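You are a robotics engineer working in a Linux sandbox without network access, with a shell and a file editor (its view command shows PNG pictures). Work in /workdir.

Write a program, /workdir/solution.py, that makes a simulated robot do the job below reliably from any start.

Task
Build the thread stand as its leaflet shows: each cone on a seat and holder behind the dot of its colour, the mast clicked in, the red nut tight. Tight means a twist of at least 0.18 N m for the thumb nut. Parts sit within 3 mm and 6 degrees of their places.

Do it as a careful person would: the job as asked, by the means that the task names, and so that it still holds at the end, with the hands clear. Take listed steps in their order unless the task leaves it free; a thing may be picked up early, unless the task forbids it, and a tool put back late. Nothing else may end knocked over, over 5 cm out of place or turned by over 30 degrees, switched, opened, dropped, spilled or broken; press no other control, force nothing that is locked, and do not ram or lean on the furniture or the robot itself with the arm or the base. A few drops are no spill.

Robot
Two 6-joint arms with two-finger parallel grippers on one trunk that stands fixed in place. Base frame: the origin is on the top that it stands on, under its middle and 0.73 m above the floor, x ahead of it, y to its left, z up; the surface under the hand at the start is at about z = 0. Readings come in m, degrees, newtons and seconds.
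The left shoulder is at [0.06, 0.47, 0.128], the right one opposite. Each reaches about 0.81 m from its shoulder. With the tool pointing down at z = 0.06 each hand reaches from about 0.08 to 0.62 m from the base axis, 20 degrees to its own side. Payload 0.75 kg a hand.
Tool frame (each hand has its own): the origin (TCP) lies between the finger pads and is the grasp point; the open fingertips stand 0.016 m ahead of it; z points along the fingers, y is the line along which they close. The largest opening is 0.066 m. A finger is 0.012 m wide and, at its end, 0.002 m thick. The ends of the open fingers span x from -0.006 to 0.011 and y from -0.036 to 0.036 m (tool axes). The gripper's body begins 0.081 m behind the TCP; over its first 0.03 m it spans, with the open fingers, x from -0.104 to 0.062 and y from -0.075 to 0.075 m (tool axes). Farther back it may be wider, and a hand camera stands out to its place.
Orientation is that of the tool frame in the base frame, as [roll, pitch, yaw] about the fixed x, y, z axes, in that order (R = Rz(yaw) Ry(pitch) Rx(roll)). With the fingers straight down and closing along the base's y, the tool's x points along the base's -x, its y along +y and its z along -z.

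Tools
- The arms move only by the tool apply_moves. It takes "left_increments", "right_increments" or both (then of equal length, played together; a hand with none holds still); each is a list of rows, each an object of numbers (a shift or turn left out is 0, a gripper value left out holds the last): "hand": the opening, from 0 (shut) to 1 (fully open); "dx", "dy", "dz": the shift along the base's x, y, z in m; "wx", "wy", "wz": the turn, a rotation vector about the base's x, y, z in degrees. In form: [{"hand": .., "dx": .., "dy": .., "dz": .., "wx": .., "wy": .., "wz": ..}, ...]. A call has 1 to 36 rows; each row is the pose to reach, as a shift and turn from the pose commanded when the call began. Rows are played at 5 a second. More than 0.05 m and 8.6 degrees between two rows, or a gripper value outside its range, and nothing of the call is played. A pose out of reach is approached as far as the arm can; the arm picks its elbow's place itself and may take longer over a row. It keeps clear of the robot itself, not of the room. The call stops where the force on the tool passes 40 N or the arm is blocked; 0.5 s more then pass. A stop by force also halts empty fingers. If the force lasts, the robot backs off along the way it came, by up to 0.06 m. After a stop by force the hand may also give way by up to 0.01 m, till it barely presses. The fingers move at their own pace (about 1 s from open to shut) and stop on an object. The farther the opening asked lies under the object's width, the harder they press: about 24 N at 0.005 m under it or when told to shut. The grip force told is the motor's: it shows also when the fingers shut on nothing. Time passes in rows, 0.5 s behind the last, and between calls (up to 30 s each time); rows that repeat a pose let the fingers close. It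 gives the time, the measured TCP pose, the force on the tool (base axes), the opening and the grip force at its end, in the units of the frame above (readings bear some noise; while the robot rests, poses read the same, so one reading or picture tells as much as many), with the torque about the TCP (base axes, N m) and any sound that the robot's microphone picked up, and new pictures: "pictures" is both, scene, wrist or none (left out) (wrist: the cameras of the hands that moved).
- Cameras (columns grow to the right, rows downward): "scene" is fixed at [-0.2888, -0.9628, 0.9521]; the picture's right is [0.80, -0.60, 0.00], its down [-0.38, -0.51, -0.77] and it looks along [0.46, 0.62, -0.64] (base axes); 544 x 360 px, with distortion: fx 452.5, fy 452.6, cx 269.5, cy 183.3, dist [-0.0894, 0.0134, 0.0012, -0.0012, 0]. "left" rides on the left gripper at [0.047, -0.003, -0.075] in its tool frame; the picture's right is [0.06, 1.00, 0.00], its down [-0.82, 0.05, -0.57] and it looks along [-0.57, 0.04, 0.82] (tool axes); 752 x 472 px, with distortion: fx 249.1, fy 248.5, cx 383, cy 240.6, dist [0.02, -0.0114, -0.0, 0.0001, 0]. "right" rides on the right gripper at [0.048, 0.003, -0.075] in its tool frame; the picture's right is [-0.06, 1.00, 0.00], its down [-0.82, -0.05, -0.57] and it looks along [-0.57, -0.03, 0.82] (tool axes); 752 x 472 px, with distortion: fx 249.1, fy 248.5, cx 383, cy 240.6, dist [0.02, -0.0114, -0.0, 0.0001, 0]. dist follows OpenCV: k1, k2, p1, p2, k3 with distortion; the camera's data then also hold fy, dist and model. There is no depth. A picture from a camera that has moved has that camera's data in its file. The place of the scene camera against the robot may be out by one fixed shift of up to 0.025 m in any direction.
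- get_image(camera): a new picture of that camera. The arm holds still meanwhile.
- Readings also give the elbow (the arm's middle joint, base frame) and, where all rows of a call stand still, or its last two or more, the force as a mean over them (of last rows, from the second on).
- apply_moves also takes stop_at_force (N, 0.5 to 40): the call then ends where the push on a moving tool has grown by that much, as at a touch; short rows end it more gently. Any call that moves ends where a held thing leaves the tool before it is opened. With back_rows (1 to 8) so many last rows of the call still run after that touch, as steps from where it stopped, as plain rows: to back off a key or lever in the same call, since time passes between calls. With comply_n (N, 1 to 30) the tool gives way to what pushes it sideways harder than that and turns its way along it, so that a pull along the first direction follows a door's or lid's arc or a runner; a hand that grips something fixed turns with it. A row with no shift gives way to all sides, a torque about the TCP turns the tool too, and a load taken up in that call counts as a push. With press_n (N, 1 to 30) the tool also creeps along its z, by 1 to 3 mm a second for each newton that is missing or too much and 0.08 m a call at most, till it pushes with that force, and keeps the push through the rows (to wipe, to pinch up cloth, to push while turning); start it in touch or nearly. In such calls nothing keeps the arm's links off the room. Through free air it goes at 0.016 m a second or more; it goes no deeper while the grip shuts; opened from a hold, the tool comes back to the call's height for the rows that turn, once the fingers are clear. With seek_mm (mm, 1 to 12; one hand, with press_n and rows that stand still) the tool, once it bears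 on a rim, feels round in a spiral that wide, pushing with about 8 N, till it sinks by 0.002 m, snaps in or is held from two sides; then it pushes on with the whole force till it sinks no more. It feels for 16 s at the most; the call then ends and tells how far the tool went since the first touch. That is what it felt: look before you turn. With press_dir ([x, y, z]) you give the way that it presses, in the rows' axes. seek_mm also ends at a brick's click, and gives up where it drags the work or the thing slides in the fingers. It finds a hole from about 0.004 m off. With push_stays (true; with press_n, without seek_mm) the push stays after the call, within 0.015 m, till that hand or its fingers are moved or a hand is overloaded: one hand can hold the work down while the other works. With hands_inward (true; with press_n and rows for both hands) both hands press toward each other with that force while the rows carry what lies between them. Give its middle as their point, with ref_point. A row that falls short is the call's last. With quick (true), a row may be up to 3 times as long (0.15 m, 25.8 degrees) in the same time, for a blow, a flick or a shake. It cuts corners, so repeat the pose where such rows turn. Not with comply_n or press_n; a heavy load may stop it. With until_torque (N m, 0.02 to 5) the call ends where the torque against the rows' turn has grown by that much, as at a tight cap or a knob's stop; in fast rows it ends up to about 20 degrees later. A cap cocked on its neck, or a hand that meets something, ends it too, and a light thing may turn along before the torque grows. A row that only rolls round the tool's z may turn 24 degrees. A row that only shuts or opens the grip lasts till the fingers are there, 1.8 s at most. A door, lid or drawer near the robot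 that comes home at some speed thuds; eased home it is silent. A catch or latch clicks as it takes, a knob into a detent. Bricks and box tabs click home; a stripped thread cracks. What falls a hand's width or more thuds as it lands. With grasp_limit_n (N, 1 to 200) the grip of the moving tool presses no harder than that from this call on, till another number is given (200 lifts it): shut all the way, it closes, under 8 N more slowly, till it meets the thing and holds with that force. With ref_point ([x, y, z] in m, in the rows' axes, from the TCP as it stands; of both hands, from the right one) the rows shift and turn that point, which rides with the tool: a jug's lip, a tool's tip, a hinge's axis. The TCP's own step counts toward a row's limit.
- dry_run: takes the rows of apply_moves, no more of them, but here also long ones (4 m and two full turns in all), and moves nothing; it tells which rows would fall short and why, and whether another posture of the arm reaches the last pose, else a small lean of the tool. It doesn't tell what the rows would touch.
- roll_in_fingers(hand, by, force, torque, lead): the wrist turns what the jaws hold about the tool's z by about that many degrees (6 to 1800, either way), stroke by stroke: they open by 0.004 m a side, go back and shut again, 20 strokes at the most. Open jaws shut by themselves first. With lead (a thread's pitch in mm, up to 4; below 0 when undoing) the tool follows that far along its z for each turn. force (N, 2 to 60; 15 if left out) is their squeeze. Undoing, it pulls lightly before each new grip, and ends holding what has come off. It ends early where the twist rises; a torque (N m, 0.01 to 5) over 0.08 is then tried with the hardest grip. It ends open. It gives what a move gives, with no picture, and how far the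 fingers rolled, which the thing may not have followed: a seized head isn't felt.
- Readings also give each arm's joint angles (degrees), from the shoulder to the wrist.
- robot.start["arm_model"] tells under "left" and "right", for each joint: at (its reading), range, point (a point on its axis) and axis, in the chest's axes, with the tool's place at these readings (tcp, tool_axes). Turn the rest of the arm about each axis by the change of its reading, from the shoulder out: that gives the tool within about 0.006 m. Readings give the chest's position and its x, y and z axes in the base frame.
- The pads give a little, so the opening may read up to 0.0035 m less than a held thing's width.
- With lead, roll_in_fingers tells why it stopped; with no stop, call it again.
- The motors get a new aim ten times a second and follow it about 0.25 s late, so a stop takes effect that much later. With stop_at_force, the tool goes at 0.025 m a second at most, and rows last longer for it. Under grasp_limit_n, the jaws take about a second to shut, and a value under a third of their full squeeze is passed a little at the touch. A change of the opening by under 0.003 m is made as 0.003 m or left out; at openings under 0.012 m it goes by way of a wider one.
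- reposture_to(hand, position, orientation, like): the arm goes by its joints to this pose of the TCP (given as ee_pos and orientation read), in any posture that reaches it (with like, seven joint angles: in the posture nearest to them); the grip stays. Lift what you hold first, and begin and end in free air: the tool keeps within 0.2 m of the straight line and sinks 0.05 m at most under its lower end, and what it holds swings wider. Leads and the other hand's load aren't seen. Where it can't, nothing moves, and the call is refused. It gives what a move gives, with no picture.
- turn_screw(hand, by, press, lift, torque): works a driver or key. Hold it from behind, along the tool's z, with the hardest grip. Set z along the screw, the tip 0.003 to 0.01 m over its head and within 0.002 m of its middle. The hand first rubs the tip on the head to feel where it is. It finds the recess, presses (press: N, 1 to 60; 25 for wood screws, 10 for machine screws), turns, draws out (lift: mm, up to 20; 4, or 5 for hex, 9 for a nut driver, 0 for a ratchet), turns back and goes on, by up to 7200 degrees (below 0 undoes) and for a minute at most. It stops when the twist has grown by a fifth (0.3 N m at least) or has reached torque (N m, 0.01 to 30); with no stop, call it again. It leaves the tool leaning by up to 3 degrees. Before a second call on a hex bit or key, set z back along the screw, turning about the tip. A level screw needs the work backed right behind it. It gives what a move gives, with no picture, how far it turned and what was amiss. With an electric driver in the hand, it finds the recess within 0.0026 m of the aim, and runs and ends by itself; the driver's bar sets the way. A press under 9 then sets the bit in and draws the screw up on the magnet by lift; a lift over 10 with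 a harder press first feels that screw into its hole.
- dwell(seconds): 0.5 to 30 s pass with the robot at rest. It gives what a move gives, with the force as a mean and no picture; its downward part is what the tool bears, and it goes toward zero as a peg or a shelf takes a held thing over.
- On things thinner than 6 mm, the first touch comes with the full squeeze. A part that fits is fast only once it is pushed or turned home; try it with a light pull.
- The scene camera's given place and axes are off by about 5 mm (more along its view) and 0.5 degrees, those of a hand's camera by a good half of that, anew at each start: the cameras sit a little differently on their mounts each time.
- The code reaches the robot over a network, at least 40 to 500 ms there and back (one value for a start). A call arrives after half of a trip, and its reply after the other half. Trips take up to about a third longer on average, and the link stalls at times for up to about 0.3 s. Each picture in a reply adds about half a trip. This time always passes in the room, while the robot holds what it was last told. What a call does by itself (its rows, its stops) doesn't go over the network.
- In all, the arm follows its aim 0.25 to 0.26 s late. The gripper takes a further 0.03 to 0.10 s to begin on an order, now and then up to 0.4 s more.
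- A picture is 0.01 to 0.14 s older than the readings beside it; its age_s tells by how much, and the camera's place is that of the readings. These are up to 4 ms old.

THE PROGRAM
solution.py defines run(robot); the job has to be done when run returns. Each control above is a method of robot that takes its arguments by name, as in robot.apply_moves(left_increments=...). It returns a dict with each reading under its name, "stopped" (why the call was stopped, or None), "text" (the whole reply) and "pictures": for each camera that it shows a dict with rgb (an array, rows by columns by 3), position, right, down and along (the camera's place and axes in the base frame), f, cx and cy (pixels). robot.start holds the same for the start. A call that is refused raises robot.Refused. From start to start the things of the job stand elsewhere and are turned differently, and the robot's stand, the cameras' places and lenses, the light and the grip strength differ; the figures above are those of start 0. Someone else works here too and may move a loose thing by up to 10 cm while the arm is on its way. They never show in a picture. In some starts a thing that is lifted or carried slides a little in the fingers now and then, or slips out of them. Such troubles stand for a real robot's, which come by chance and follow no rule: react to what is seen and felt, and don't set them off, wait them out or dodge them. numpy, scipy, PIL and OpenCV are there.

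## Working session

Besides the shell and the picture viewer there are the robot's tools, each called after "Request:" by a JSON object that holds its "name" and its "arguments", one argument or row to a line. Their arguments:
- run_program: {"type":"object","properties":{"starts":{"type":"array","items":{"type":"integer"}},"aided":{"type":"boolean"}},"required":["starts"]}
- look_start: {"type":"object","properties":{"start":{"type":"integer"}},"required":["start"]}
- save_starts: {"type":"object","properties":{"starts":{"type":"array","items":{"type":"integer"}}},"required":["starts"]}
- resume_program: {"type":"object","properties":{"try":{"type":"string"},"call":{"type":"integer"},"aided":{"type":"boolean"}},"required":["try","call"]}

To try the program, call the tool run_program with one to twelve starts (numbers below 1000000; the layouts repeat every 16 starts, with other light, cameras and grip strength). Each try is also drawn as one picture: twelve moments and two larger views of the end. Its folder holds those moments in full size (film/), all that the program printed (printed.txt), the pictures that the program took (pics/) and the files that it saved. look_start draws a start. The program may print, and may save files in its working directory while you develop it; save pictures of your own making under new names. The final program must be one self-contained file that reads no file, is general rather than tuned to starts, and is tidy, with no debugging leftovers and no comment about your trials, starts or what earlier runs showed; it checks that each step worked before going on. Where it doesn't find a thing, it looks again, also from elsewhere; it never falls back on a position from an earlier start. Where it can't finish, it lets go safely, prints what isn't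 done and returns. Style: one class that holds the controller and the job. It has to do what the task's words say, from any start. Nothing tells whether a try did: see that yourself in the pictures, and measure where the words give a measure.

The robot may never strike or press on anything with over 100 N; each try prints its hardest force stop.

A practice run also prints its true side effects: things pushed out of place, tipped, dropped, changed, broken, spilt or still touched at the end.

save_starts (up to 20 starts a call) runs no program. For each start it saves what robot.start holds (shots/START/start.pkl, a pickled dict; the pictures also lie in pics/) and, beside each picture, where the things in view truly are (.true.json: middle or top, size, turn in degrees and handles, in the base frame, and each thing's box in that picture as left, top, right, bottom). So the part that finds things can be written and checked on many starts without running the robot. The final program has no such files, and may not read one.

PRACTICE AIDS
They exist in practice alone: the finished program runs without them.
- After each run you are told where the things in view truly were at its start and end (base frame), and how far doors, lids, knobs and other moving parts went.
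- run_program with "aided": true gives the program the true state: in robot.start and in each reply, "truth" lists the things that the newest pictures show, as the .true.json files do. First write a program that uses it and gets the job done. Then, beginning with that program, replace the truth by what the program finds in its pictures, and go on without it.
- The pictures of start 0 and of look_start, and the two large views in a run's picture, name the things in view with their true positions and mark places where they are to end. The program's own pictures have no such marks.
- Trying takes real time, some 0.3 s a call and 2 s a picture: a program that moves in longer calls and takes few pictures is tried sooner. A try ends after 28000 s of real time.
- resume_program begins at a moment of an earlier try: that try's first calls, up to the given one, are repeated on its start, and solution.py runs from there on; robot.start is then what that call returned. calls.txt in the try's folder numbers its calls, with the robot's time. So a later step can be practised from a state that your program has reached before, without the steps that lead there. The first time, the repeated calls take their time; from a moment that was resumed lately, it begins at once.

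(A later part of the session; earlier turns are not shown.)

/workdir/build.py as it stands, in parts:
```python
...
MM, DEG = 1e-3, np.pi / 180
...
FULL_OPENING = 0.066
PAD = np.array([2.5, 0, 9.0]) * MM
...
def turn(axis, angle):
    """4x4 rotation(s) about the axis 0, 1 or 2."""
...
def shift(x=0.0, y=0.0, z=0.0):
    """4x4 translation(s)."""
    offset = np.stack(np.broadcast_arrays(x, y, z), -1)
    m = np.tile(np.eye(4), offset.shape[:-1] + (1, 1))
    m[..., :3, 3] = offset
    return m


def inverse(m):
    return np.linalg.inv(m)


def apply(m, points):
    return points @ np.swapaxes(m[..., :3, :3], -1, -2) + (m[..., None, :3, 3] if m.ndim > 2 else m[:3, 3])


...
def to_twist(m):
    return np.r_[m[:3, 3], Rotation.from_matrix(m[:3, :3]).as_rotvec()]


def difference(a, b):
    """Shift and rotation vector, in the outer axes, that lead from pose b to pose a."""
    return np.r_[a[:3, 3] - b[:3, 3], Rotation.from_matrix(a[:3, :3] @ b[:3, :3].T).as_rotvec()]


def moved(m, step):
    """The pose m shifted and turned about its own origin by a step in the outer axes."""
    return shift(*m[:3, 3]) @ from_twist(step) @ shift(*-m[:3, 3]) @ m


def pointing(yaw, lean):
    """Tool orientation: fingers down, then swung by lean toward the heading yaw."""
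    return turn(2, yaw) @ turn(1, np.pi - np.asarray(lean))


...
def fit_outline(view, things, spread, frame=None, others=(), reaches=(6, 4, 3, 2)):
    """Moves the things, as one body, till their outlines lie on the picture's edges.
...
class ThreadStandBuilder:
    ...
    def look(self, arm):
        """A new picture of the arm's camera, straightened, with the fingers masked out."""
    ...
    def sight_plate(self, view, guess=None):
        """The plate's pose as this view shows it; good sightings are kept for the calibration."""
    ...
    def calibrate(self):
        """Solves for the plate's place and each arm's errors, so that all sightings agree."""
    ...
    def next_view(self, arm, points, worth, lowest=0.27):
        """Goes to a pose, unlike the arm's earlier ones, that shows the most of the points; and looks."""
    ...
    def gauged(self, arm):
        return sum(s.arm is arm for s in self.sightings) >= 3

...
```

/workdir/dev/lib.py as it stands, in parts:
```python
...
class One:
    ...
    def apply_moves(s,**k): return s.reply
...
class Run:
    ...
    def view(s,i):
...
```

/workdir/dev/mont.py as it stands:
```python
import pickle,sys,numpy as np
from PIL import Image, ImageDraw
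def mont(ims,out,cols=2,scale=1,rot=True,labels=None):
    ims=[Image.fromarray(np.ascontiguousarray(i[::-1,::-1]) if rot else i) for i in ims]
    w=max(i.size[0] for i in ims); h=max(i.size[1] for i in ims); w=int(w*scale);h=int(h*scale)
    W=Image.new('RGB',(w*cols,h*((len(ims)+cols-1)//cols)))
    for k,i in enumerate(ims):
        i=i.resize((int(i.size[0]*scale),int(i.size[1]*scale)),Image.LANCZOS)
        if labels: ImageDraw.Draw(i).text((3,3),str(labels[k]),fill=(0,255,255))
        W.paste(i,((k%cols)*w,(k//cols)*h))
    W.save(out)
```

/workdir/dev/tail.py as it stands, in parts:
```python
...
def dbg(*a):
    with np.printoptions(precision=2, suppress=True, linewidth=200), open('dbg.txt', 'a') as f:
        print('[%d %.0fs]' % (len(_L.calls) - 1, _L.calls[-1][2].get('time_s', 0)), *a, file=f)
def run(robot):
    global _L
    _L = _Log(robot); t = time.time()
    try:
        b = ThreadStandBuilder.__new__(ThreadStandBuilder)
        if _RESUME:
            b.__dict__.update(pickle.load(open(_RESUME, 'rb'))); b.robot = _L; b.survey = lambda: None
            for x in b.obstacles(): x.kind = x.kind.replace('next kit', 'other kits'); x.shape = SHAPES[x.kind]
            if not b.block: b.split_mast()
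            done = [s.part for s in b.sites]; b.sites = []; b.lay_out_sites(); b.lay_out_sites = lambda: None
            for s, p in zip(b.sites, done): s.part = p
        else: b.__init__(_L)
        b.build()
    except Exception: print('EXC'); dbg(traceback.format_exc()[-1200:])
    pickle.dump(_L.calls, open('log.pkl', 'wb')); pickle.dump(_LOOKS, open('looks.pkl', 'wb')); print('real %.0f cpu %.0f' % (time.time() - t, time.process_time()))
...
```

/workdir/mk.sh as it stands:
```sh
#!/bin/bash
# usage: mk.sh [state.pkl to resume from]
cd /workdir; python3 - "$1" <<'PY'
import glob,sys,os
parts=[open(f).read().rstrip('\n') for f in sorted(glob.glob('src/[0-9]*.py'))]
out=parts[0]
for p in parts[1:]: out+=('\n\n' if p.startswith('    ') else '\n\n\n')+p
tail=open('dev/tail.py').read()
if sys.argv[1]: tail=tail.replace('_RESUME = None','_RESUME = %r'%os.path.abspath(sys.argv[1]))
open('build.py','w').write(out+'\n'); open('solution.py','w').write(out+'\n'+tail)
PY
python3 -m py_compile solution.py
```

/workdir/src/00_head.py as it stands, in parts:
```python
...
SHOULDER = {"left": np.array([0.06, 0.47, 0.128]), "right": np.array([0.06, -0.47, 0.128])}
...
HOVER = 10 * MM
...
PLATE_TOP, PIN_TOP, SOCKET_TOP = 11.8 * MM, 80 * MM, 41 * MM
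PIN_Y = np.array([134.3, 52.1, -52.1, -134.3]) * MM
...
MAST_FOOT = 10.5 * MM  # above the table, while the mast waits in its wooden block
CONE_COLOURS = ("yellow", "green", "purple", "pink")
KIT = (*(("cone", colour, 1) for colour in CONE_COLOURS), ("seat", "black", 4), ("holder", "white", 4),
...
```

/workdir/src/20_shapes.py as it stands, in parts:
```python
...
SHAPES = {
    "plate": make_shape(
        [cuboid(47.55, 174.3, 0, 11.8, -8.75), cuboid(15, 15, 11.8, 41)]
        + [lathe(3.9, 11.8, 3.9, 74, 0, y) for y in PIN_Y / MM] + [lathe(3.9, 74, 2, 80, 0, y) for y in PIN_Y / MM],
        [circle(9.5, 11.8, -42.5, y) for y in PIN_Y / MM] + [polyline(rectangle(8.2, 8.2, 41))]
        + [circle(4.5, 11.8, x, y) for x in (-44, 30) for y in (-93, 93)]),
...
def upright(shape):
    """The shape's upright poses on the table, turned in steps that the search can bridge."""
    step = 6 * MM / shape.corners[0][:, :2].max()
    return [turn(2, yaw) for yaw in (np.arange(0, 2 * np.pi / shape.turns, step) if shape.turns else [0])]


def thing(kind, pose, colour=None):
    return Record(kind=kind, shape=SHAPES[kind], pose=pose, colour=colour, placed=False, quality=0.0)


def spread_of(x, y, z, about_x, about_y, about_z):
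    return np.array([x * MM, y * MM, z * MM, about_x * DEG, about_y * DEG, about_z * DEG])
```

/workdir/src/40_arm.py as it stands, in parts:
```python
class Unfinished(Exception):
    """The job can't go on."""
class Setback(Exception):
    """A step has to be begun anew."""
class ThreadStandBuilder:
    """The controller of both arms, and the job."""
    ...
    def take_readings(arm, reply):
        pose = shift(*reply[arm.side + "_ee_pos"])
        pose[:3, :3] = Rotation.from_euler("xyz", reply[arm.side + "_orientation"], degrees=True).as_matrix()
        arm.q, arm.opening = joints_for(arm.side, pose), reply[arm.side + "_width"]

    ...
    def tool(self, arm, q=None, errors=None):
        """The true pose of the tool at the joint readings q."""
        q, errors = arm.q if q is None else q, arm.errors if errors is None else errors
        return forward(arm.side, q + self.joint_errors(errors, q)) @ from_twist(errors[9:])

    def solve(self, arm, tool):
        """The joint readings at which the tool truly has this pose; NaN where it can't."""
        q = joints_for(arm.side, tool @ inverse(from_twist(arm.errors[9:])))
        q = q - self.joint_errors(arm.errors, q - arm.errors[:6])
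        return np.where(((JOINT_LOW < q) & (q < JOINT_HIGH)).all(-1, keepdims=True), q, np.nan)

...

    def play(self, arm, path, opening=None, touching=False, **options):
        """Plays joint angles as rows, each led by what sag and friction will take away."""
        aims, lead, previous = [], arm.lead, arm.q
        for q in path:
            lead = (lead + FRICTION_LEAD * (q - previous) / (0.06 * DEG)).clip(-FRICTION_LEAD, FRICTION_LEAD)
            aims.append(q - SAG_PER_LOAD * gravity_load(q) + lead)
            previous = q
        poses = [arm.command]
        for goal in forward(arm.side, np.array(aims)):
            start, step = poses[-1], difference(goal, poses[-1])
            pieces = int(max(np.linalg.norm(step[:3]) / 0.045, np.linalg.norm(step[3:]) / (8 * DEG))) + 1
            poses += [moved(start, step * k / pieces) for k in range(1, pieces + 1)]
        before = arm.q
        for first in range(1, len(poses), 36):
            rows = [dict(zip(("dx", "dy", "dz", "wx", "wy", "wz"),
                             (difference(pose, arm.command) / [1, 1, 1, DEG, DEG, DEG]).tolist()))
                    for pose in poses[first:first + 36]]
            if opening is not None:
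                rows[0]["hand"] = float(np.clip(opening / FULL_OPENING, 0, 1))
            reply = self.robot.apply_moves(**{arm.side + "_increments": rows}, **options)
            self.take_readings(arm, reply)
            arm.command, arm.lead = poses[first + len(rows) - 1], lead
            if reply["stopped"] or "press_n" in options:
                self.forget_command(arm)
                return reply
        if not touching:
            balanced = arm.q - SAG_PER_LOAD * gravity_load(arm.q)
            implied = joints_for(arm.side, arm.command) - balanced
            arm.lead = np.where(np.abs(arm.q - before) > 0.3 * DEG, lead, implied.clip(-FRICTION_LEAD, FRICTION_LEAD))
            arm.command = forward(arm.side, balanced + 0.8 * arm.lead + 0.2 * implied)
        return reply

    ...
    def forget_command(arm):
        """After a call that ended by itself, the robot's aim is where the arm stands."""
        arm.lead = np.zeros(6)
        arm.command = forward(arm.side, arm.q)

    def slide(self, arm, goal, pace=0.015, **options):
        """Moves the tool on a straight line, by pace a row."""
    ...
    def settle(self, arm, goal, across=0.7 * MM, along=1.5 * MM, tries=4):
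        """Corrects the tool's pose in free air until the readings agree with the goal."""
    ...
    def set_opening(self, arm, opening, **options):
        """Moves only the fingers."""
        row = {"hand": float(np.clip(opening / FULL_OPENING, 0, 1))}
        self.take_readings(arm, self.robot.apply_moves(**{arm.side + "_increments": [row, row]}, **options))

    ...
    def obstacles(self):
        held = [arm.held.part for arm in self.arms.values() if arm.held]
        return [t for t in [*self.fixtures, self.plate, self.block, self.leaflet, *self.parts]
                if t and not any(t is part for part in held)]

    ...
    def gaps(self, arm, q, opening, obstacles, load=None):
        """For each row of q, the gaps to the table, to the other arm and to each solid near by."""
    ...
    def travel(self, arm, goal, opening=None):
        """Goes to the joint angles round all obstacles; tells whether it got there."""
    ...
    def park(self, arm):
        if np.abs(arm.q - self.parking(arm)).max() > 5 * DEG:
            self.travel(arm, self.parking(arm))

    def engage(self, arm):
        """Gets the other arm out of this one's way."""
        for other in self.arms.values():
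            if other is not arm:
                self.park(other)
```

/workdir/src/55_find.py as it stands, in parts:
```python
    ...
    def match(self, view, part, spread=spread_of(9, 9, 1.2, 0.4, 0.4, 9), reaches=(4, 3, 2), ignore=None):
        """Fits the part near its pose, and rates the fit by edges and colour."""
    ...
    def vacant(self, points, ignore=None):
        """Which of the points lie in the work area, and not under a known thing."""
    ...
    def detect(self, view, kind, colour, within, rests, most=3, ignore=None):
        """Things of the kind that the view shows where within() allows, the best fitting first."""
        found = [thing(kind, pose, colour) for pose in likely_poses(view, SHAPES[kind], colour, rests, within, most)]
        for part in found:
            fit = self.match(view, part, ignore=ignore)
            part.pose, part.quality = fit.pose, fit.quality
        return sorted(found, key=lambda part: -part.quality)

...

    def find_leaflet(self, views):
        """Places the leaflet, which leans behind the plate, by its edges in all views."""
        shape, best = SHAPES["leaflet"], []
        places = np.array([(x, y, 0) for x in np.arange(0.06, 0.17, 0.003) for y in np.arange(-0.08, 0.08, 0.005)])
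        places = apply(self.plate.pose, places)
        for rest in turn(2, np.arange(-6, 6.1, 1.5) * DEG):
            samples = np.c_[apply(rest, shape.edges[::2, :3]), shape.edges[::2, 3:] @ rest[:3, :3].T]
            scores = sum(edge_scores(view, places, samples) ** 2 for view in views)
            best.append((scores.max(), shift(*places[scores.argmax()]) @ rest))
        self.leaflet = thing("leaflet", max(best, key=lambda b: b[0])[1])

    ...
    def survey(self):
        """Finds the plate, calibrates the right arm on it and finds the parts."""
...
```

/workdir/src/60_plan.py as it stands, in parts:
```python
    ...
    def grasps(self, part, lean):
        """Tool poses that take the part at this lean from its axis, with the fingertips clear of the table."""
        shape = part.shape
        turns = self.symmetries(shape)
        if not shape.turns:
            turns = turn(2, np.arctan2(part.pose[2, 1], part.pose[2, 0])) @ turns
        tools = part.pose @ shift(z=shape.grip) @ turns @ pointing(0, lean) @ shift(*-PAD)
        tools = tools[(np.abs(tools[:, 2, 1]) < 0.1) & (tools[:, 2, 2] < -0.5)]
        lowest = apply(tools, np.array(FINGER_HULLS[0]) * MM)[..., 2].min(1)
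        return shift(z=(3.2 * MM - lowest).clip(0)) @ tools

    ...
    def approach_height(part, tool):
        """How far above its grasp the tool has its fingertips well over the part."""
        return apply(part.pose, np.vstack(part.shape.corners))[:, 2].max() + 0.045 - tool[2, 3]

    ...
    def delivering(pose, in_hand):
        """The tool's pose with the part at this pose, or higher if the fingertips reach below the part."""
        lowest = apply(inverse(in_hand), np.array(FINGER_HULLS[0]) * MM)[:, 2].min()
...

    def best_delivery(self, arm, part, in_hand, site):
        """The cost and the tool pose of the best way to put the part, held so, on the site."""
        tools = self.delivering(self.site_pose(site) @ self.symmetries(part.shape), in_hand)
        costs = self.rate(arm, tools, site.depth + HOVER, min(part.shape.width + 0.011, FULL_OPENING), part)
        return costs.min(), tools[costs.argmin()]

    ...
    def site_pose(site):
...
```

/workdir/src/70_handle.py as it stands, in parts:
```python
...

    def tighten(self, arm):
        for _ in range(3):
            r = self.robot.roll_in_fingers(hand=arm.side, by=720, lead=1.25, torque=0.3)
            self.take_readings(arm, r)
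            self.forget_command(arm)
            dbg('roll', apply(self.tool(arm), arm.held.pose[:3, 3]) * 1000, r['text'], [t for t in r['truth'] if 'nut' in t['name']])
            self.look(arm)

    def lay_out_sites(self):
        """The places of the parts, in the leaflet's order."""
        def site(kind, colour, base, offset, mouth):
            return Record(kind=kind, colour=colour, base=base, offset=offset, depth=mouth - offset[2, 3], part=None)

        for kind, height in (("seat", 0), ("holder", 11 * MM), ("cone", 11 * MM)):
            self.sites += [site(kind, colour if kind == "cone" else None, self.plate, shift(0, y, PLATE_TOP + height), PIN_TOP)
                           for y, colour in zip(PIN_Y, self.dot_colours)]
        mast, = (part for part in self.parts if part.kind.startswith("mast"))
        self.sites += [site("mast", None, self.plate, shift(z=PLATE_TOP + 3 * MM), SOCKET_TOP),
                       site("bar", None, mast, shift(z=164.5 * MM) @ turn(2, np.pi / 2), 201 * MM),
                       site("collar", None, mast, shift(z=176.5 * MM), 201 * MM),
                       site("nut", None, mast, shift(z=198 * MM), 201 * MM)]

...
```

```bash
cd /workdir; grep -A300 "PLAN nut" runs/014_start3/dbg.txt | grep -v "^left_\|^chest\|elbow" | cut -c1-420; cd dev; cat > t1.py <<'E'
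from lib import *
R=Run('014_start3'); ims=[]
I=[i for i in R.looks if i>=68]; print(I)
for i in I[:6]:
    v=R.view(i); ims.append(v.image.clip(0,255).astype(np.uint8)[60:360,200:560])
mont(ims,'/tmp/a.png',cols=3,scale=1.3)
E
python3 t1.py
```

```text
[59 489s] PLAN nut [ 233.79 -411.15] right 0 1.72 nut
[61 493s] locate nut 0.87 [ 0.68 -0.87  0.75  0.1  -0.21 -0.02]
[63 495s] locate nut 0.82 [ 0.4   0.29 -0.59  0.18 -0.23  0.01]
[65 498s] at grasp [-0.92 -0.21 -0.94 -0.03  0.34 -0.26]
[66 499s] width 30.4 [-1.01 -0.32 -1.03 -0.07  0.43 -0.26]
[68 501s] in hand 0.82 33 [-0.25  0.1   0.2  -0.06 -0.21 -0.  ]
[70 507s] mast 0.91 234 [-0.69 -0.12  0.06 -0.05 -0.72  0.02]
[72 510s] in hand 0.82 33 [ 0.12  0.01  0.14 -0.05  0.06 -0.  ]
[72 510s] align [ 0.98 -0.3   2.94  0.28 -0.48 -0.  ]
[73 511s] mouth [ 0.37  0.1  -0.01  0.04  0.3   0.04]
[74 512s] lowered [ 0.18  0.3   0.04  0.24 -0.16 -0.2 ] [14.9, 3.7, 4.2]
[75 513s] lowered [ 0.09  0.29 -0.15  0.15 -0.2   0.  ] [-9.1, -1.8, -7.4]
[76 537s] STOP roll_in_fingers the grip shut on nothing
[76 537s] roll [ 409.17 -384.58  210.51] time_s: 537.1
right_ee_pos: [0.4116, -0.3776, 0.2292]
right_orientation: [180.0, -1.6, 96.9]
right_contact_force: [3.2, 0.9, 1.1]
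right_mean force: [3.47, 0.91, 1.5]
right_moment: [0.01, 0.02, -0.04]
right_width: 0.0
right_grip_force: 0.1
right_joint angles: [13.9, 0.6, 0.0, 89.1, 1.6, 90.1, 97.0]
heard: thud
fingers rolled: 160.0
strokes: 2
stopped: the grip shut on nothing [{'name': 'thumb nut', 'centre': [0.395, -0.658, 0.008], 'size': [0.032, 0.032, 0.016], 'yaw': 51.0, 'tilt': 0, 'foot_top_z': [0.0, 0.016]}]
[78 540s] STOP roll_in_fingers the jaws are shut, and hold nothing
[78 540s] roll [ 409.07 -384.58  210.51] time_s: 540.0
right_ee_pos: [0.4115, -0.3776, 0.2292]
right_orientation: [180.0, -1.6, 96.9]
right_contact_force: [3.0, 0.5, 1.0]
right_mean force: [3.02, 0.62, 1.59]
right_moment: [0.07, 0.05, -0.01]
right_width: 0.0
right_grip_force: 0.1
right_joint angles: [13.9, 0.6, 0.0, 89.1, 1.6, 90.1, 97.0]
fingers rolled: 0.0
strokes: 0
stopped: the jaws are shut, and hold nothing [{'name': 'thumb nut', 'centre': [0.395, -0.658, 0.008], 'size': [0.032, 0.032, 0.016], 'yaw': 51.0, 'tilt': 0, 'foot_top_z': [0.0, 0.016]}]
[80 543s] STOP roll_in_fingers the jaws are shut, and hold nothing
[80 543s] roll [ 408.97 -384.68  210.51] time_s: 542.9
right_ee_pos: [0.4114, -0.3777, 0.2292]
right_orientation: [180.0, -1.6, 96.9]
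right_contact_force: [2.1, 0.7, 0.9]
right_mean force: [2.54, 0.54, 1.06]
right_moment: [0.05, 0.04, 0.01]
right_width: 0.0
right_grip_force: 0.0
right_joint angles: [13.9, 0.6, 0.0, 89.1, 1.6, 90.1, 97.0]
fingers rolled: 0.0
strokes: 0
stopped: the jaws are shut, and hold nothing [{'name': 'thumb nut', 'centre': [0.395, -0.658, 0.008], 'size': [0.032, 0.032, 0.016], 'yaw': 51.0, 'tilt': 0, 'foot_top_z': [0.0, 0.016]}]
[84 548s] placed 0.08 [ 2.54 -3.65 -7.26 -1.09 -1.72  0.06]
[68, 70, 72, 77, 79, 81, 84]
```

View /tmp/a.png

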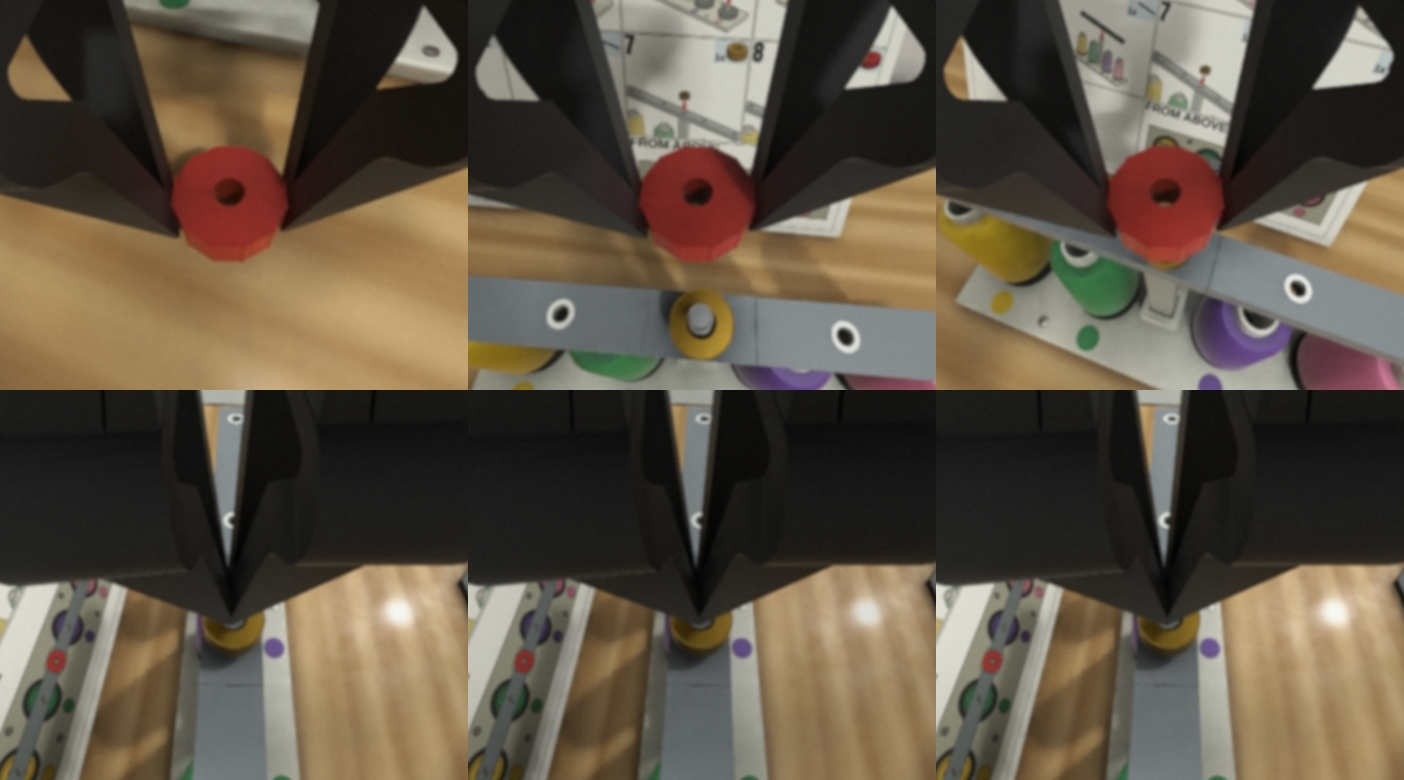

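```bash
cd /workdir; python3 - <<'E'
s=open('src/70_handle.py').read()
i=s.index("    def tighten(self, arm):"); j=s.index("    def lay_out_sites")
s=s[:i]+'''    def spin(self, arm, angle, pace=8 * DEG, sink=0.0, **options):
        """Turns only the wrist's last joint, and sinks along its axis."""
        count = int(abs(angle) / pace) + 1
        steps = np.outer(np.linspace(0, 1, count + 1)[1:], np.kron([sink, angle], arm.command[:3, 2]))
        return self.command(arm, [moved(arm.command, step) for step in steps], **options)

    def tighten(self, arm):
        def show(name, r):
            dbg(name, apply(self.tool(arm), arm.held.pose[:3, 3]) * 1000, round(arm.q[5] / DEG), r['right_contact_force'], r['right_moment'], r['right_width'], r['text'].split('heard')[1:], [(t['centre'], t['yaw'], t['tilt']) for t in r['truth'] if 'nut' in t['name']])
        for k in range(7):
            show('down', self.slide(arm, shift(z=-2 * MM) @ self.tool(arm), touching=True))
        for stroke in range(5):
            while arm.q[5] < 110 * DEG:
                r = self.spin(arm, 70 * DEG if arm.q[5] < 80 * DEG else 40 * DEG, sink=0.25 * MM, until_torque=0.25, pictures='wrist')
                show('turn', r)
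                if r['stopped']: return
            self.set_opening(arm, 0.041)
            show('back', self.spin(arm, -140 * DEG - arm.q[5], 20 * DEG, pictures='wrist'))
            self.set_opening(arm, 0)

'''+s[j:]
s=s.replace('site("nut", None, mast, shift(z=198 * MM), 201 * MM)]','site("nut", None, mast, shift(z=199 * MM), 201 * MM)]')
open('src/70_handle.py','w').write(s)
s=open('src/40_arm.py').read()
i=s.index("        before = arm.q\n"); j=s.index("        if not touching:")
s=s[:i]+'''        before, arm.lead = arm.q, lead
        reply = self.command(arm, poses[1:], opening, **options)
'''+s[j:].replace("if not touching:","if not touching and not reply[\"stopped\"]:")
s=s.replace('''    def play(self''','''    def command(self, arm, poses, opening=None, **options):
        """Sends the poses, as the robot reckons them, in as few calls as it takes."""
        for first in range(0, len(poses), 36):
            rows = [dict(zip(("dx", "dy", "dz", "wx", "wy", "wz"),
                             (difference(pose, arm.command) / [1, 1, 1, DEG, DEG, DEG]).tolist()))
                    for pose in poses[first:first + 36]]
            if opening is not None:
                rows[0]["hand"] = float(np.clip(opening / FULL_OPENING, 0, 1))
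            reply = self.robot.apply_moves(**{arm.side + "_increments": rows}, **options)
            self.take_readings(arm, reply)
            arm.command = poses[first + len(rows) - 1]
            if reply["stopped"] or "press_n" in options:
                self.forget_command(arm)
                break
        return reply

    def play(self''')
open('src/40_arm.py','w').write(s)
s=open('src/60_plan.py').read()
s=s.replace("@ pointing(0, lean) @ shift(*-PAD)","@ pointing(0, lean) @ shift(*-PAD * [part.kind != \"nut\", 1, 1])")
open('src/60_plan.py','w').write(s)
E
./mk.sh runs/014_start3/state_59.pkl
```

```text
(no output)
```

Request:
{"name": "resume_program", "arguments": {
  "try": "014_start3",
  "call": 303,
  "aided": true
}}

```text
start 3: the program ran to its end; ended at 597 s after 59 calls; force stops 0; side effects: none; picture: runs/015_start3/film.png
truly, at the start (base frame, m): cone seat middle [0.329, -0.142, 0.006], turned -97.0 degrees; cone holder middle [0.265, -0.068, 0.021], turned -107.0 degrees; overlock thread cone middle [0.276, -0.716, 0.054], turned -92.0 degrees; cone seat middle [0.345, -0.026, 0.006], turned -80.0 degrees; cone holder middle [0.202, -0.179, 0.021], turned -84.0 degrees; overlock thread cone middle [0.546, -0.609, 0.054], turned -123.0 degrees; cone seat middle [0.425, -0.146, 0.006], turned -117.0 degrees; cone holder middle [0.292, -0.359, 0.021], turned -92.0 degrees; overlock thread cone middle [0.282, -0.576, 0.054], turned -88.0 degrees; cone seat middle [0.442, -0.058, 0.006], turned -92.0 degrees; cone holder middle [0.232, -0.25, 0.021], turned -179.0 degrees; overlock thread cone middle [0.416, -0.666, 0.054], turned -119.0 degrees; thread guide bar middle [0.104, -0.218, 0.006], turned -72.0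 degrees; brass collar middle [0.287, -0.46, 0.005], turned -136.0 degrees; square mast middle [0.188, -0.591, 0.111], turned -69.0 degrees; thumb nut middle [0.238, -0.409, 0.008], turned -87.0 degrees
truly, at the end (base frame, m): cone seat middle [0.41, -0.432, 0.018], turned 143.0 degrees; overlock thread cone middle [0.41, -0.246, 0.077], turned -2.0 degrees; cone seat middle [0.41, -0.246, 0.018], turned -66.0 degrees; overlock thread cone middle [0.411, -0.326, 0.077], turned -79.0 degrees; cone seat middle [0.41, -0.513, 0.018], turned 139.0 degrees; overlock thread cone middle [0.41, -0.432, 0.077], turned -58.0 degrees; cone seat middle [0.41, -0.327, 0.018], turned -49.0 degrees; cone holder middle [0.411, -0.432, 0.044], turned -179.0 degrees; overlock thread cone middle [0.41, -0.514, 0.077], turned -75.0 degrees; thread guide bar middle [0.41, -0.38, 0.183], turned -90.0 degrees; square mast middle [0.41, -0.38, 0.113], turned 0.0 degrees; thumb nut middle [0.41, -0.38, 0.21], turned 98.0 degrees; thread stand leaflet middle [0.615, -0.306, 0.133], turned -91.0 degrees; return spring middle [0.26, 0.275, 0.013], turned -90.0 degrees; palm knob middle [0.26, 0.205, 0.013], turned -90.0 degrees; press lever middle [0.325, 0.16, 0.015], turned -90.0 degrees
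real 86 cpu 4
```

```bash
cd /workdir; cat runs/015_start3/dbg.txt | cut -c1-260 | head -90
```

```text
[0 489s] PLAN nut [ 233.79 -411.15] right 0 1.71 nut
[2 493s] locate nut 0.85 [ 0.76 -0.71  0.92  0.11 -0.18  0.  ]
[4 495s] locate nut 0.75 [ 0.13  0.17 -0.5   0.16 -0.11  0.05]
[6 498s] at grasp [ 0.07 -0.23  0.24 -0.13  0.08  0.03]
[7 499s] width 30.099999999999998 [-0.15 -0.38 -0.89 -0.04 -0.11 -0.16]
[9 501s] in hand 0.73 33 [-0.18 -0.4   0.24 -0.02 -0.16  0.01]
[11 508s] mast 0.9 250 [-0.3  -0.1  -0.17 -0.09 -0.43  0.48]
[13 510s] in hand 0.82 33 [-0.41 -0.01  0.07  0.    0.   -0.  ]
[13 510s] align [ 1.24 -0.01  2.33  0.   -0.4   0.  ]
[14 511s] mouth [-0.28  0.21  0.35  0.03  0.2   0.04]
[15 512s] lowered [ 0.12 -0.08  0.95 -0.03 -0.01  0.07] [13.5, 3.2, 5.6]
[16 514s] lowered [ 0.03 -0.08  0.95 -0.03 -0.01  0.07] [11.6, 2.6, 4.2]
[17 514s] down [ 407.5  -385.51  211.82] 4 [13.5, 3.2, 6.0] [0.05, 0.3, 0.01] 0.0301 [] [([0.41, -0.38, 0.22], -101.0, 1)]
[18 515s] down [ 407.6  -385.41  211.62] 4 [13.1, 3.3, 4.6] [0.01, 0.31, 0.0] 0.0301 [] [([0.41, -0.38, 0.22], -101.0, 1)]
[19 516s] down [ 407.41 -385.41  211.62] 4 [12.2, 2.8, 5.1] [0.04, 0.28, 0.0] 0.0301 [] [([0.41, -0.38, 0.22], -101.0, 1)]
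[20 517s] down [ 407.34 -385.4   211.61] 4 [12.0, 3.3, 4.2] [0.05, 0.26, 0.01] 0.0301 [] [([0.41, -0.38, 0.22], -101.0, 1)]
[21 518s] down [ 407.78 -385.63  210.22] 4 [13.5, 3.1, 4.9] [0.05, 0.31, 0.06] 0.0301 [] [([0.41, -0.38, 0.219], -101.0, 1)]
[22 519s] down [ 407.92 -385.72  208.81] 4 [14.2, 2.8, 5.0] [0.0, 0.31, 0.0] 0.0301 [] [([0.41, -0.38, 0.217], -101.0, 1)]
[23 520s] down [ 407.73 -385.62  207.51] 4 [13.4, 3.6, 5.5] [0.0, 0.31, 0.04] 0.0301 [] [([0.41, -0.38, 0.216], -101.0, 1)]
[24 523s] turn [ 407.6  -385.33  206.43] 74 [7.9, 1.6, -4.5] [0.27, 0.11, 0.08] 0.0301 [] [([0.41, -0.38, 0.214], -170.0, 0)]
[25 525s] turn [ 407.09 -385.91  206.35] 143 [4.2, 1.5, -12.7] [0.16, 0.12, 0.09] 0.0301 [] [([0.41, -0.38, 0.214], 121.0, 0)]
[27 530s] back [ 404.33 -386.32  207.27] -140 [3.1, 0.0, -1.1] [-0.01, 0.04, -0.02] 0.041 [] [([0.41, -0.38, 0.214], 121.0, 0)]
[29 533s] turn [ 407.36 -382.25  207.01] -71 [10.4, 4.7, 0.4] [0.18, 0.37, 0.11] 0.0307 [] [([0.41, -0.38, 0.214], 56.0, 0)]
[30 536s] turn [ 410.01 -384.53  207.02] -1 [13.4, 2.3, 0.4] [0.37, 0.15, 0.04] 0.0307 [] [([0.41, -0.38, 0.214], -14.0, 0)]
[31 538s] turn [ 408.96 -387.61  206.92] 70 [3.9, 0.2, 0.2] [0.4, -0.54, 0.0] 0.0307 [] [([0.41, -0.38, 0.213], -84.0, 0)]
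[32 541s] turn [ 405.66 -387.65  206.99] 139 [5.2, 0.9, 0.3] [0.16, -0.14, 0.06] 0.0307 [] [([0.41, -0.38, 0.213], -153.0, 0)]
[34 545s] back [ 403.94 -385.83  207.47] -140 [1.6, 1.0, -1.1] [-0.03, 0.2, 0.0] 0.0406 [] [([0.41, -0.38, 0.213], -154.0, 0)]
[36 549s] turn [ 407.49 -381.93  207.28] -71 [13.5, 4.2, 2.9] [0.12, 0.46, 0.1] 0.0307 [] [([0.41, -0.38, 0.213], 139.0, 0)]
[37 551s] turn [ 410.8  -384.3   207.09] -1 [11.6, 3.0, -0.4] [0.31, 0.03, 0.04] 0.0307 [] [([0.41, -0.38, 0.213], 69.0, 0)]
[38 554s] turn [ 409.45 -388.13  207.01] 70 [11.1, 0.9, 1.0] [0.33, -0.42, 0.03] 0.0307 [] [([0.41, -0.38, 0.212], -1.0, 0)]
[39 556s] turn [ 405.47 -388.2   206.91] 140 [3.6, -0.7, -0.5] [0.02, 0.04, 0.04] 0.0307 [] [([0.41, -0.38, 0.212], -71.0, 0)]
[41 561s] back [ 404.03 -385.7   207.34] -140 [-3.1, -1.6, -5.9] [0.14, -0.26, -0.01] 0.0406 [] [([0.41, -0.38, 0.212], -72.0, 0)]
[43 564s] turn [ 407.33 -381.73  207.38] -71 [5.9, 3.2, 0.0] [0.26, 0.44, 0.1] 0.0301 [] [([0.41, -0.38, 0.212], -140.0, 0)]
[44 567s] turn [ 410.61 -384.65  207.18] -1 [13.2, 3.0, 4.2] [0.23, 0.22, 0.06] 0.0301 [] [([0.41, -0.38, 0.212], 149.0, 0)]
[45 570s] turn [ 409.4  -388.04  206.61] 70 [10.8, 0.4, 0.6] [0.3, -0.33, 0.04] 0.0301 [] [([0.41, -0.38, 0.211], 79.0, 0)]
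[46 572s] turn [ 405.12 -388.19  206.8 ] 140 [-1.3, -1.2, -3.2] [0.24, -0.03, 0.05] 0.0301 [] [([0.41, -0.38, 0.211], 9.0, 0)]
[48 577s] back [ 403.67 -385.64  206.96] -139 [-1.4, -0.7, -3.5] [0.07, -0.2, -0.02] 0.041 [] [([0.41, -0.38, 0.211], 9.0, 0)]
[50 580s] turn [ 407.66 -381.8   206.86] -71 [8.2, 3.2, -0.2] [0.16, 0.3, 0.07] 0.0304 [] [([0.41, -0.38, 0.211], -58.0, 0)]
[51 583s] turn [ 410.46 -384.63  206.5 ] 0 [9.5, 2.1, 0.5] [0.24, -0.1, 0.06] 0.0301 [] [([0.41, -0.38, 0.211], -126.0, 0)]
[52 585s] turn [ 408.88 -388.01  206.41] 70 [8.1, 0.6, 1.1] [0.2, -0.27, 0.04] 0.0301 [] [([0.41, -0.38, 0.21], 164.0, 0)]
[53 587s] turn [ 405.47 -387.98  206.19] 140 [0.7, -0.9, 0.2] [0.1, -0.34, 0.04] 0.0301 [] [([0.41, -0.38, 0.21], 94.0, 0)]
[55 592s] back [ 404.1  -386.22  206.64] -139 [-2.3, -1.2, -3.8] [0.03, -0.08, -0.03] 0.041 [] [([0.41, -0.38, 0.21], 94.0, 0)]
[59 597s] placed 0.76 [ 0.63 -0.04 -8.77  0.81 -0.43 -0.02]
```

```bash
cd /workdir; cat > src/70_handle.py <<'E'
    # ------------------------------------------------------------ taking a part

    def locate(self, view, part):
        """Updates the part's pose from the view, also if it has been moved a little; tells whether it shows."""
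        fit = self.match(view, part, spread_of(8, 8, 3, 0.6, 0.6, 6), (14, 9, 6, 4, 3, 2))
        dbg('locate', part.kind, round(fit.quality, 2), difference(fit.pose, part.pose) / [MM, MM, MM, DEG, DEG, DEG])
        if fit.quality < (0.65 if part.colour else 0.45):
            return self.find_again(view, part, 0.14, fit)
        part.pose = fit.pose
        return True

    def pick(self, part, plan):
        """Takes the part, after making sure from close by of where it is."""
        arm, opening = plan.arm, min(part.shape.width + 0.022, FULL_OPENING)
        self.engage(arm)
        tool = part.pose @ plan.grasp
        rise, contact = self.approach_height(part, tool), apply(plan.grasp, PAD)
        if not self.travel(arm, self.solve(arm, shift(z=rise) @ tool), opening):
            raise Setback("no way to the part")
        for height in (rise - 0.024, 2 * MM):
            before = part.pose
            part.lost = not self.locate(self.look(arm), part)
            change = difference(part.pose, before)
            change[3:] *= (0, 0, part.shape.turns > 0 or part.pose[2, 2] < 0.7)
            if part.lost or np.linalg.norm(change[:2]) > 0.012 or abs(change[5]) > 10 * DEG:
                raise Setback("the part is not where it was")
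            change[:3] = apply(part.pose, contact) - apply(tool, PAD)
            tool = moved(tool @ shift(*PAD), change) @ shift(*-PAD)
            self.slide(arm, shift(z=height) @ tool, 0.008)
        self.settle(arm, tool, 1.2 * MM, 1.2 * MM, 2)
        dbg('at grasp', difference(self.tool(arm), tool) / [MM, MM, MM, DEG, DEG, DEG])
        self.set_opening(arm, 0)
        dbg('width', arm.opening * 1000)
        if abs(arm.opening - part.shape.width) > 6 * MM:
            self.set_opening(arm, opening)
            self.slide(arm, shift(z=rise) @ tool)
            raise Setback("the fingers missed the part")
        arm.held = Record(part=part, pose=inverse(self.tool(arm)) @ part.pose)
        self.slide(arm, shift(z=0.045 if part.kind == "mast" else 0.02) @ self.tool(arm), 0.008)
        self.check_hold(self.look(arm))

    def check_hold(self, view):
        """Finds how the held part sits between the fingers."""
        arm, held = view.arm, view.arm.held
        held.part.pose = view.tool @ held.pose
        if arm.opening < held.part.shape.width - 7 * MM:
            arm.held, held.part.lost = None, True
            raise Setback("the part slipped out")
        pads = view.tool @ shift(*PAD)
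        fit = fit_outline(view, [held.part], spread_of(0.8, 1, 0.8, 0.5, 0.7, 0.7), pads, (), (5, 4, 3, 2))
        if fit.support < 0.6:
            wide = fit_outline(view, [held.part], spread_of(3, 1.5, 3, 1, 3, 1.5), pads, (), (14, 9, 6, 4, 3, 2))
            dbg('wide', round(fit.support, 2), round(wide.support, 2))
            fit = wide if wide.support > fit.support + 0.1 else fit
        dbg('in hand', round(fit.support, 2), fit.count, to_twist(inverse(view.tool) @ fit.pose @ inverse(held.pose)) / [MM, MM, MM, DEG, DEG, DEG])
        if fit.support > 0.4:
            held.pose = inverse(view.tool) @ fit.pose

    # ------------------------------------------------------------ putting it in place

    def seen_site(self, view, site):
        """The site's pose as this view shows it."""
        seen = self.sight_plate(view) if site.base is self.plate else None
        if site.base is self.plate: dbg('plate', None if seen is None else (seen @ site.offset - self.site_pose(site))[:3, 3] * 1000)
        return self.site_pose(site) if seen is None else seen @ site.offset

    def sight_mast(self, view):
        """Updates the pose of the standing mast and of what sits on it."""
        top = [site.part for site in self.sites[12:] if site.part]
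        others = [t for t in self.obstacles() if not any(t is p for p in top)] + self.in_hand(view)
        fit = fit_outline(view, top, spread_of(3, 3, 1.5, 0.25, 0.25, 1), top[0].pose @ shift(z=0.19), others, (10, 7, 5, 3, 2))
        dbg('mast', round(fit.support, 2), fit.count, difference(fit.pose @ shift(z=0.2), top[0].pose @ shift(z=0.2)) / [MM, MM, MM, DEG, DEG, DEG])
        if fit.support > 0.45:
            change = shift(*difference(fit.pose @ shift(z=0.19), top[0].pose @ shift(z=0.19))[:3])
            for part in top:
                part.pose = change @ part.pose

    def peek(self, arm, hover):
        """Looks at the mast's top from beside the hover pose, where the held part doesn't hide it."""
        across = (0.025, -0.025) if arm.held.part.kind == "bar" else (0, 0.02, -0.02)
        for offset in itertools.product((-0.028, -0.015), across):
            q = self.solve(arm, shift(*hover[:2, :2] @ offset) @ hover)
            if np.isfinite(q[0]) and self.travel(arm, q):
                return self.sight_mast(self.look(arm))

    def align(self, arm, site):
        """Brings the held part just over the site's mouth; gives the pose that it is to have there."""
        part, above = arm.held.part, shift(z=site.depth + HOVER)
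        cost, home = self.best_delivery(arm, part, arm.held.pose, site)
        if np.isfinite(cost) and site.base and site.base.kind == "mast":
            self.peek(arm, above @ home)
            home = shift(*(self.site_pose(site) - home @ arm.held.pose)[:3, 3]) @ home
        if not (np.isfinite(cost) and self.travel(arm, self.solve(arm, above @ home))):
            self.check_hold(self.look(arm))
            raise Setback("no way to the site")
        for _ in range(4):
            view = self.look(arm)
            self.check_hold(view)
            pose, held = self.seen_site(view, site), view.tool @ arm.held.pose
            step = 2 * np.pi / (part.shape.turns or 3600)
            pose = pose @ turn(2, step * np.round(np.arctan2(*(inverse(pose) @ held)[1::-1, 0]) / step))
            error = difference(above @ pose, held)
            dbg('align', error / [MM, MM, MM, DEG, DEG, DEG])
            if np.linalg.norm(error[:2]) < 2.5 * MM and abs(error[2]) < 4 * MM and np.linalg.norm(error[3:]) < 2 * DEG:
                break
            self.slide(arm, above @ self.delivering(pose, arm.held.pose), 0.008)
        return pose

    def lower(self, arm, home, depth):
        """Lowers the held part through the site's mouth; tells whether it went all the way."""
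        self.settle(arm, shift(z=depth + 3 * MM) @ home, 0.6 * MM, 2 * MM, 3)
        dbg('mouth', difference(self.tool(arm), shift(z=depth + 3 * MM) @ home) / [MM, MM, MM, DEG, DEG, DEG])
        for height in [depth - 0.011] * (depth > 0.014) + [0]:
            r = self.slide(arm, shift(z=height) @ home, 0.003 if height or depth < 0.04 else 0.007, touching=True)
            error = difference(self.tool(arm), shift(z=height) @ home)
            dbg('lowered', error / [MM, MM, MM, DEG, DEG, DEG], r[arm.side + '_contact_force'])
            if error[2] > 4.5 * MM:
                return False
        return True

    def click(self, arm):
        """Pushes the mast home till it snaps in."""
        for force in (12, 20, 28):
            reply = self.command(arm, [arm.command] * 8, press_n=force, press_dir=[0, 0, -1])
            dbg('press', force, apply(self.tool(arm), arm.held.pose[:3, 3]) * 1000, reply['text'].split('heard')[1:])
            if "snap" in reply["text"] or "click" in reply["text"]:
                return True
        return False

    def turning(self, arm, nut, in_hand, angles):
        """The joint path that turns the tool about the nut by the angles in turn, as far as it can go."""
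        path = self.solve(arm, shift(z=(angles * PITCH / (2 * np.pi)).clip(max=0)) @ nut @ turn(2, angles) @ inverse(in_hand))
        smooth = np.abs(np.diff(path, axis=0, prepend=[arm.q])).max(1) < 25 * DEG
        path = path[:np.argmin(np.r_[smooth, False])]
        others = [t for t in self.obstacles() if t.kind not in ("mast", "bar", "collar")]
        return path[:np.argmin(np.r_[self.gaps(arm, path, 0.045, others).min(1) > 0.008, False])]

    def tighten(self, arm, nut):
        """Screws the held nut down, stroke by stroke, till it is tight."""
        in_hand, steps = arm.held.pose, np.arange(1, 46) * 7 * DEG
        def show(name, r):
            dbg(name, apply(self.tool(arm), in_hand[:3, 3]) * 1000, round(arm.q[5] / DEG), r['right_contact_force'], r['right_moment'], r['right_width'], r['text'].split('heard')[1:], [(t['centre'][2], t['yaw']) for t in r.get('truth', []) if 'nut' in t['name']])
        for _ in range(30):
            path = self.turning(arm, shift(z=-MM) @ nut, in_hand, -steps)
            if len(path):
                reply = self.play(arm, path, touching=True, until_torque=0.15, pictures='wrist')
                show('turn', reply)
                if reply["stopped"]:
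                    break
                nut = nut @ turn(2, -steps[len(path) - 1]) @ shift(z=-steps[len(path) - 1] * PITCH / (2 * np.pi))
            self.set_opening(arm, SHAPES["nut"].width + 0.012)
            path = self.turning(arm, nut, in_hand, steps)
            self.play(arm, path)
            nut = nut @ turn(2, steps[len(path) - 1])
            self.settle(arm, nut @ inverse(in_hand), 0.8 * MM, 2 * MM, 2)
            self.set_opening(arm, 0)
        for k in range(14):
            show('tight', self.command(arm, [moved(arm.command, np.r_[0, 0, 0, 0, 0, -3 * DEG])] * 2, pictures='wrist'))
            if k == 3:
                for j in range(4): show('undo', self.command(arm, [moved(arm.command, np.r_[0, 0, 0, 0, 0, 6 * DEG])] * 2, pictures='wrist'))
                self.command(arm, [moved(arm.command, np.r_[0, 0, 0, 0, 0, -a * DEG]) for a in (6, 12, 18, 24)])
        return True

    def release(self, arm, pose):
        """Lets go of the held part, which now has this pose, and draws the fingers clear of it."""
        part, arm.held = arm.held.part, None
        part.pose = pose
        self.set_opening(arm, min(part.shape.width + 0.011, FULL_OPENING))
        tool = self.tool(arm)
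        self.slide(arm, shift(z=self.approach_height(part, tool) - 0.01) @ tool, 0.01)

    def deliver(self, arm, site):
        """Puts the held part on the site and lets go; tells whether it then sits there."""
        part = arm.held.part
        start = shift(z=THREAD_LENGTH if site.kind == "nut" else 2 * MM * (site.kind == "mast"))
        for _ in range(6):
            pose = self.align(arm, site)
            home = self.delivering(start @ pose, arm.held.pose)
            if self.lower(arm, home, site.depth - start[2, 3]):
                break
            self.slide(arm, shift(z=site.depth + HOVER) @ self.delivering(pose, arm.held.pose))
        else:
            raise Setback("the part does not go in")
        if site.kind == "mast":
            self.click(arm)
        if site.kind == "nut":
            self.tighten(arm, start @ pose)
        self.release(arm, self.site_pose(site))
        view = self.look(arm)
        part.pose = pose = self.seen_site(view, site)
        fit = self.match(view, part, spread_of(3, 3, 5, 1.5, 1.5, 2), (8, 5, 3, 2))
        dbg('placed', round(fit.quality, 2), difference(fit.pose, pose) / [MM, MM, MM, DEG, DEG, DEG])
        part.pose = self.site_pose(site)
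        if site.base:
            part.placed, site.part = True, part
            if site.kind == "mast":
                self.sight_mast(view)
            elif site.base is self.plate:
                self.calibrate()

    def install(self, site):
        """Takes a fitting part to the site, or a step nearer to it."""
        loose = [p for p in self.parts if not p.placed and p.kind == site.kind and site.colour in (None, p.colour)]
        part = max(loose, key=lambda p: (p.lost, p.pose[1, 3]))
        if part.lost:
            self.search(part)
        plan = self.plan(part, site)
        dbg('PLAN', part.kind, part.pose[:2, 3] * 1000, plan.arm.side, round(plan.lean / DEG), round(plan.cost, 2), plan.site.kind)
        self.pick(part, plan)
        self.deliver(plan.arm, plan.site)

    def lay_out_sites(self):
        """The places of the parts, in the leaflet's order."""
        def site(kind, colour, base, offset, mouth):
            return Record(kind=kind, colour=colour, base=base, offset=offset, depth=mouth - offset[2, 3], part=None)

        for kind, height in (("seat", 0), ("holder", 11 * MM), ("cone", 11 * MM)):
            self.sites += [site(kind, colour if kind == "cone" else None, self.plate, shift(0, y, PLATE_TOP + height), PIN_TOP)
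                           for y, colour in zip(PIN_Y, self.dot_colours)]
        mast, = (part for part in self.parts if part.kind == "mast")
        self.sites += [site("mast", None, self.plate, shift(z=PLATE_TOP + 0.4 * MM), SOCKET_TOP),
                       site("bar", None, mast, shift(z=164.5 * MM) @ turn(2, np.pi / 2), 201 * MM),
                       site("collar", None, mast, shift(z=176.5 * MM), 201 * MM),
                       site("nut", None, mast, shift(z=186.5 * MM), 201 * MM)]

    def build(self):
        self.survey()
        self.lay_out_sites()
        for site in self.sites:
            for _ in range(6):
                if site.part is None:
                    try:
                        self.install(site)
                    except Setback as setback:
                        dbg('SETBACK', setback)
                        if any(a.held for a in self.arms.values()): raise
            if site.part is None:
                raise Unfinished(site.kind)
        for arm in self.arms.values():
            self.park(arm)


def run(robot):
    ThreadStandBuilder(robot).build()
E
python3 - <<'E'
s=open('src/55_find.py').read()
s=s.replace("""    def find_leaflet(""","""    def find_again(self, view, part, radius, *known):
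        \"\"\"Looks for the part round its last place; tells whether the view shows it.\"\"\"
        def within(points):
            return self.vacant(points, part) & (np.linalg.norm((points - part.pose[:3, 3])[:, :2], axis=1) < radius)

        found = self.detect(view, part.kind, part.colour, within, upright(part.shape), 4, part) if part.colour else []
        best = max([*known, *found], key=lambda fit: fit.quality, default=None)
        dbg('again', best and round(best.quality, 2), best and difference(best.pose, part.pose)[:3] * 1000)
        if best and best.quality > 0.5:
            part.pose = best.pose
            return True
        return False

    def search(self, part):
        \"\"\"Looks from several sides for a part that is no longer where it was.\"\"\"
        arm = min((a for a in self.arms.values() if self.gauged(a)), key=lambda a: np.linalg.norm(SHOULDER[a.side] - part.pose[:3, 3]))
        self.engage(arm)
        cells = part.pose[:3, 3] * [1, 1, 0] + [(x, y, 0) for x in np.linspace(-0.15, 0.15, 7) for y in np.linspace(-0.15, 0.15, 7)]
        worth = np.ones(len(cells))
        for _ in range(4):
            if self.find_again(self.next_view(arm, cells, worth), part, 0.3):
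                part.lost = False
                return
        raise Unfinished(f"a {part.kind} is lost")

    def find_leaflet(""")
open('src/55_find.py','w').write(s)
s=open('src/20_shapes.py').read()
s=s.replace("placed=False, quality","placed=False, lost=False, quality")
open('src/20_shapes.py','w').write(s)
s=open('src/00_head.py').read()
s=s.replace("CONE_COLOURS =","PITCH, THREAD_LENGTH = 1.25 * MM, 7 * MM\nCONE_COLOURS =",1)
open('src/00_head.py','w').write(s)
s=open('src/60_plan.py').read()
s=s.replace("""        return costs.min(), tools[costs.argmin()]""","""        return costs.min() + 4 * np.isinf(costs).mean() * (site.kind == "nut"), tools[costs.argmin()]""")
open('src/60_plan.py','w').write(s)
t=open('dev/tail.py').read()
t=t.replace("x.shape = SHAPES[x.kind]","x.shape = SHAPES[x.kind]; x.lost = getattr(x, 'lost', False)")
open('dev/tail.py','w').write(t)
E
./mk.sh runs/014_start3/state_59.pkl
```

```text
(no output)
```

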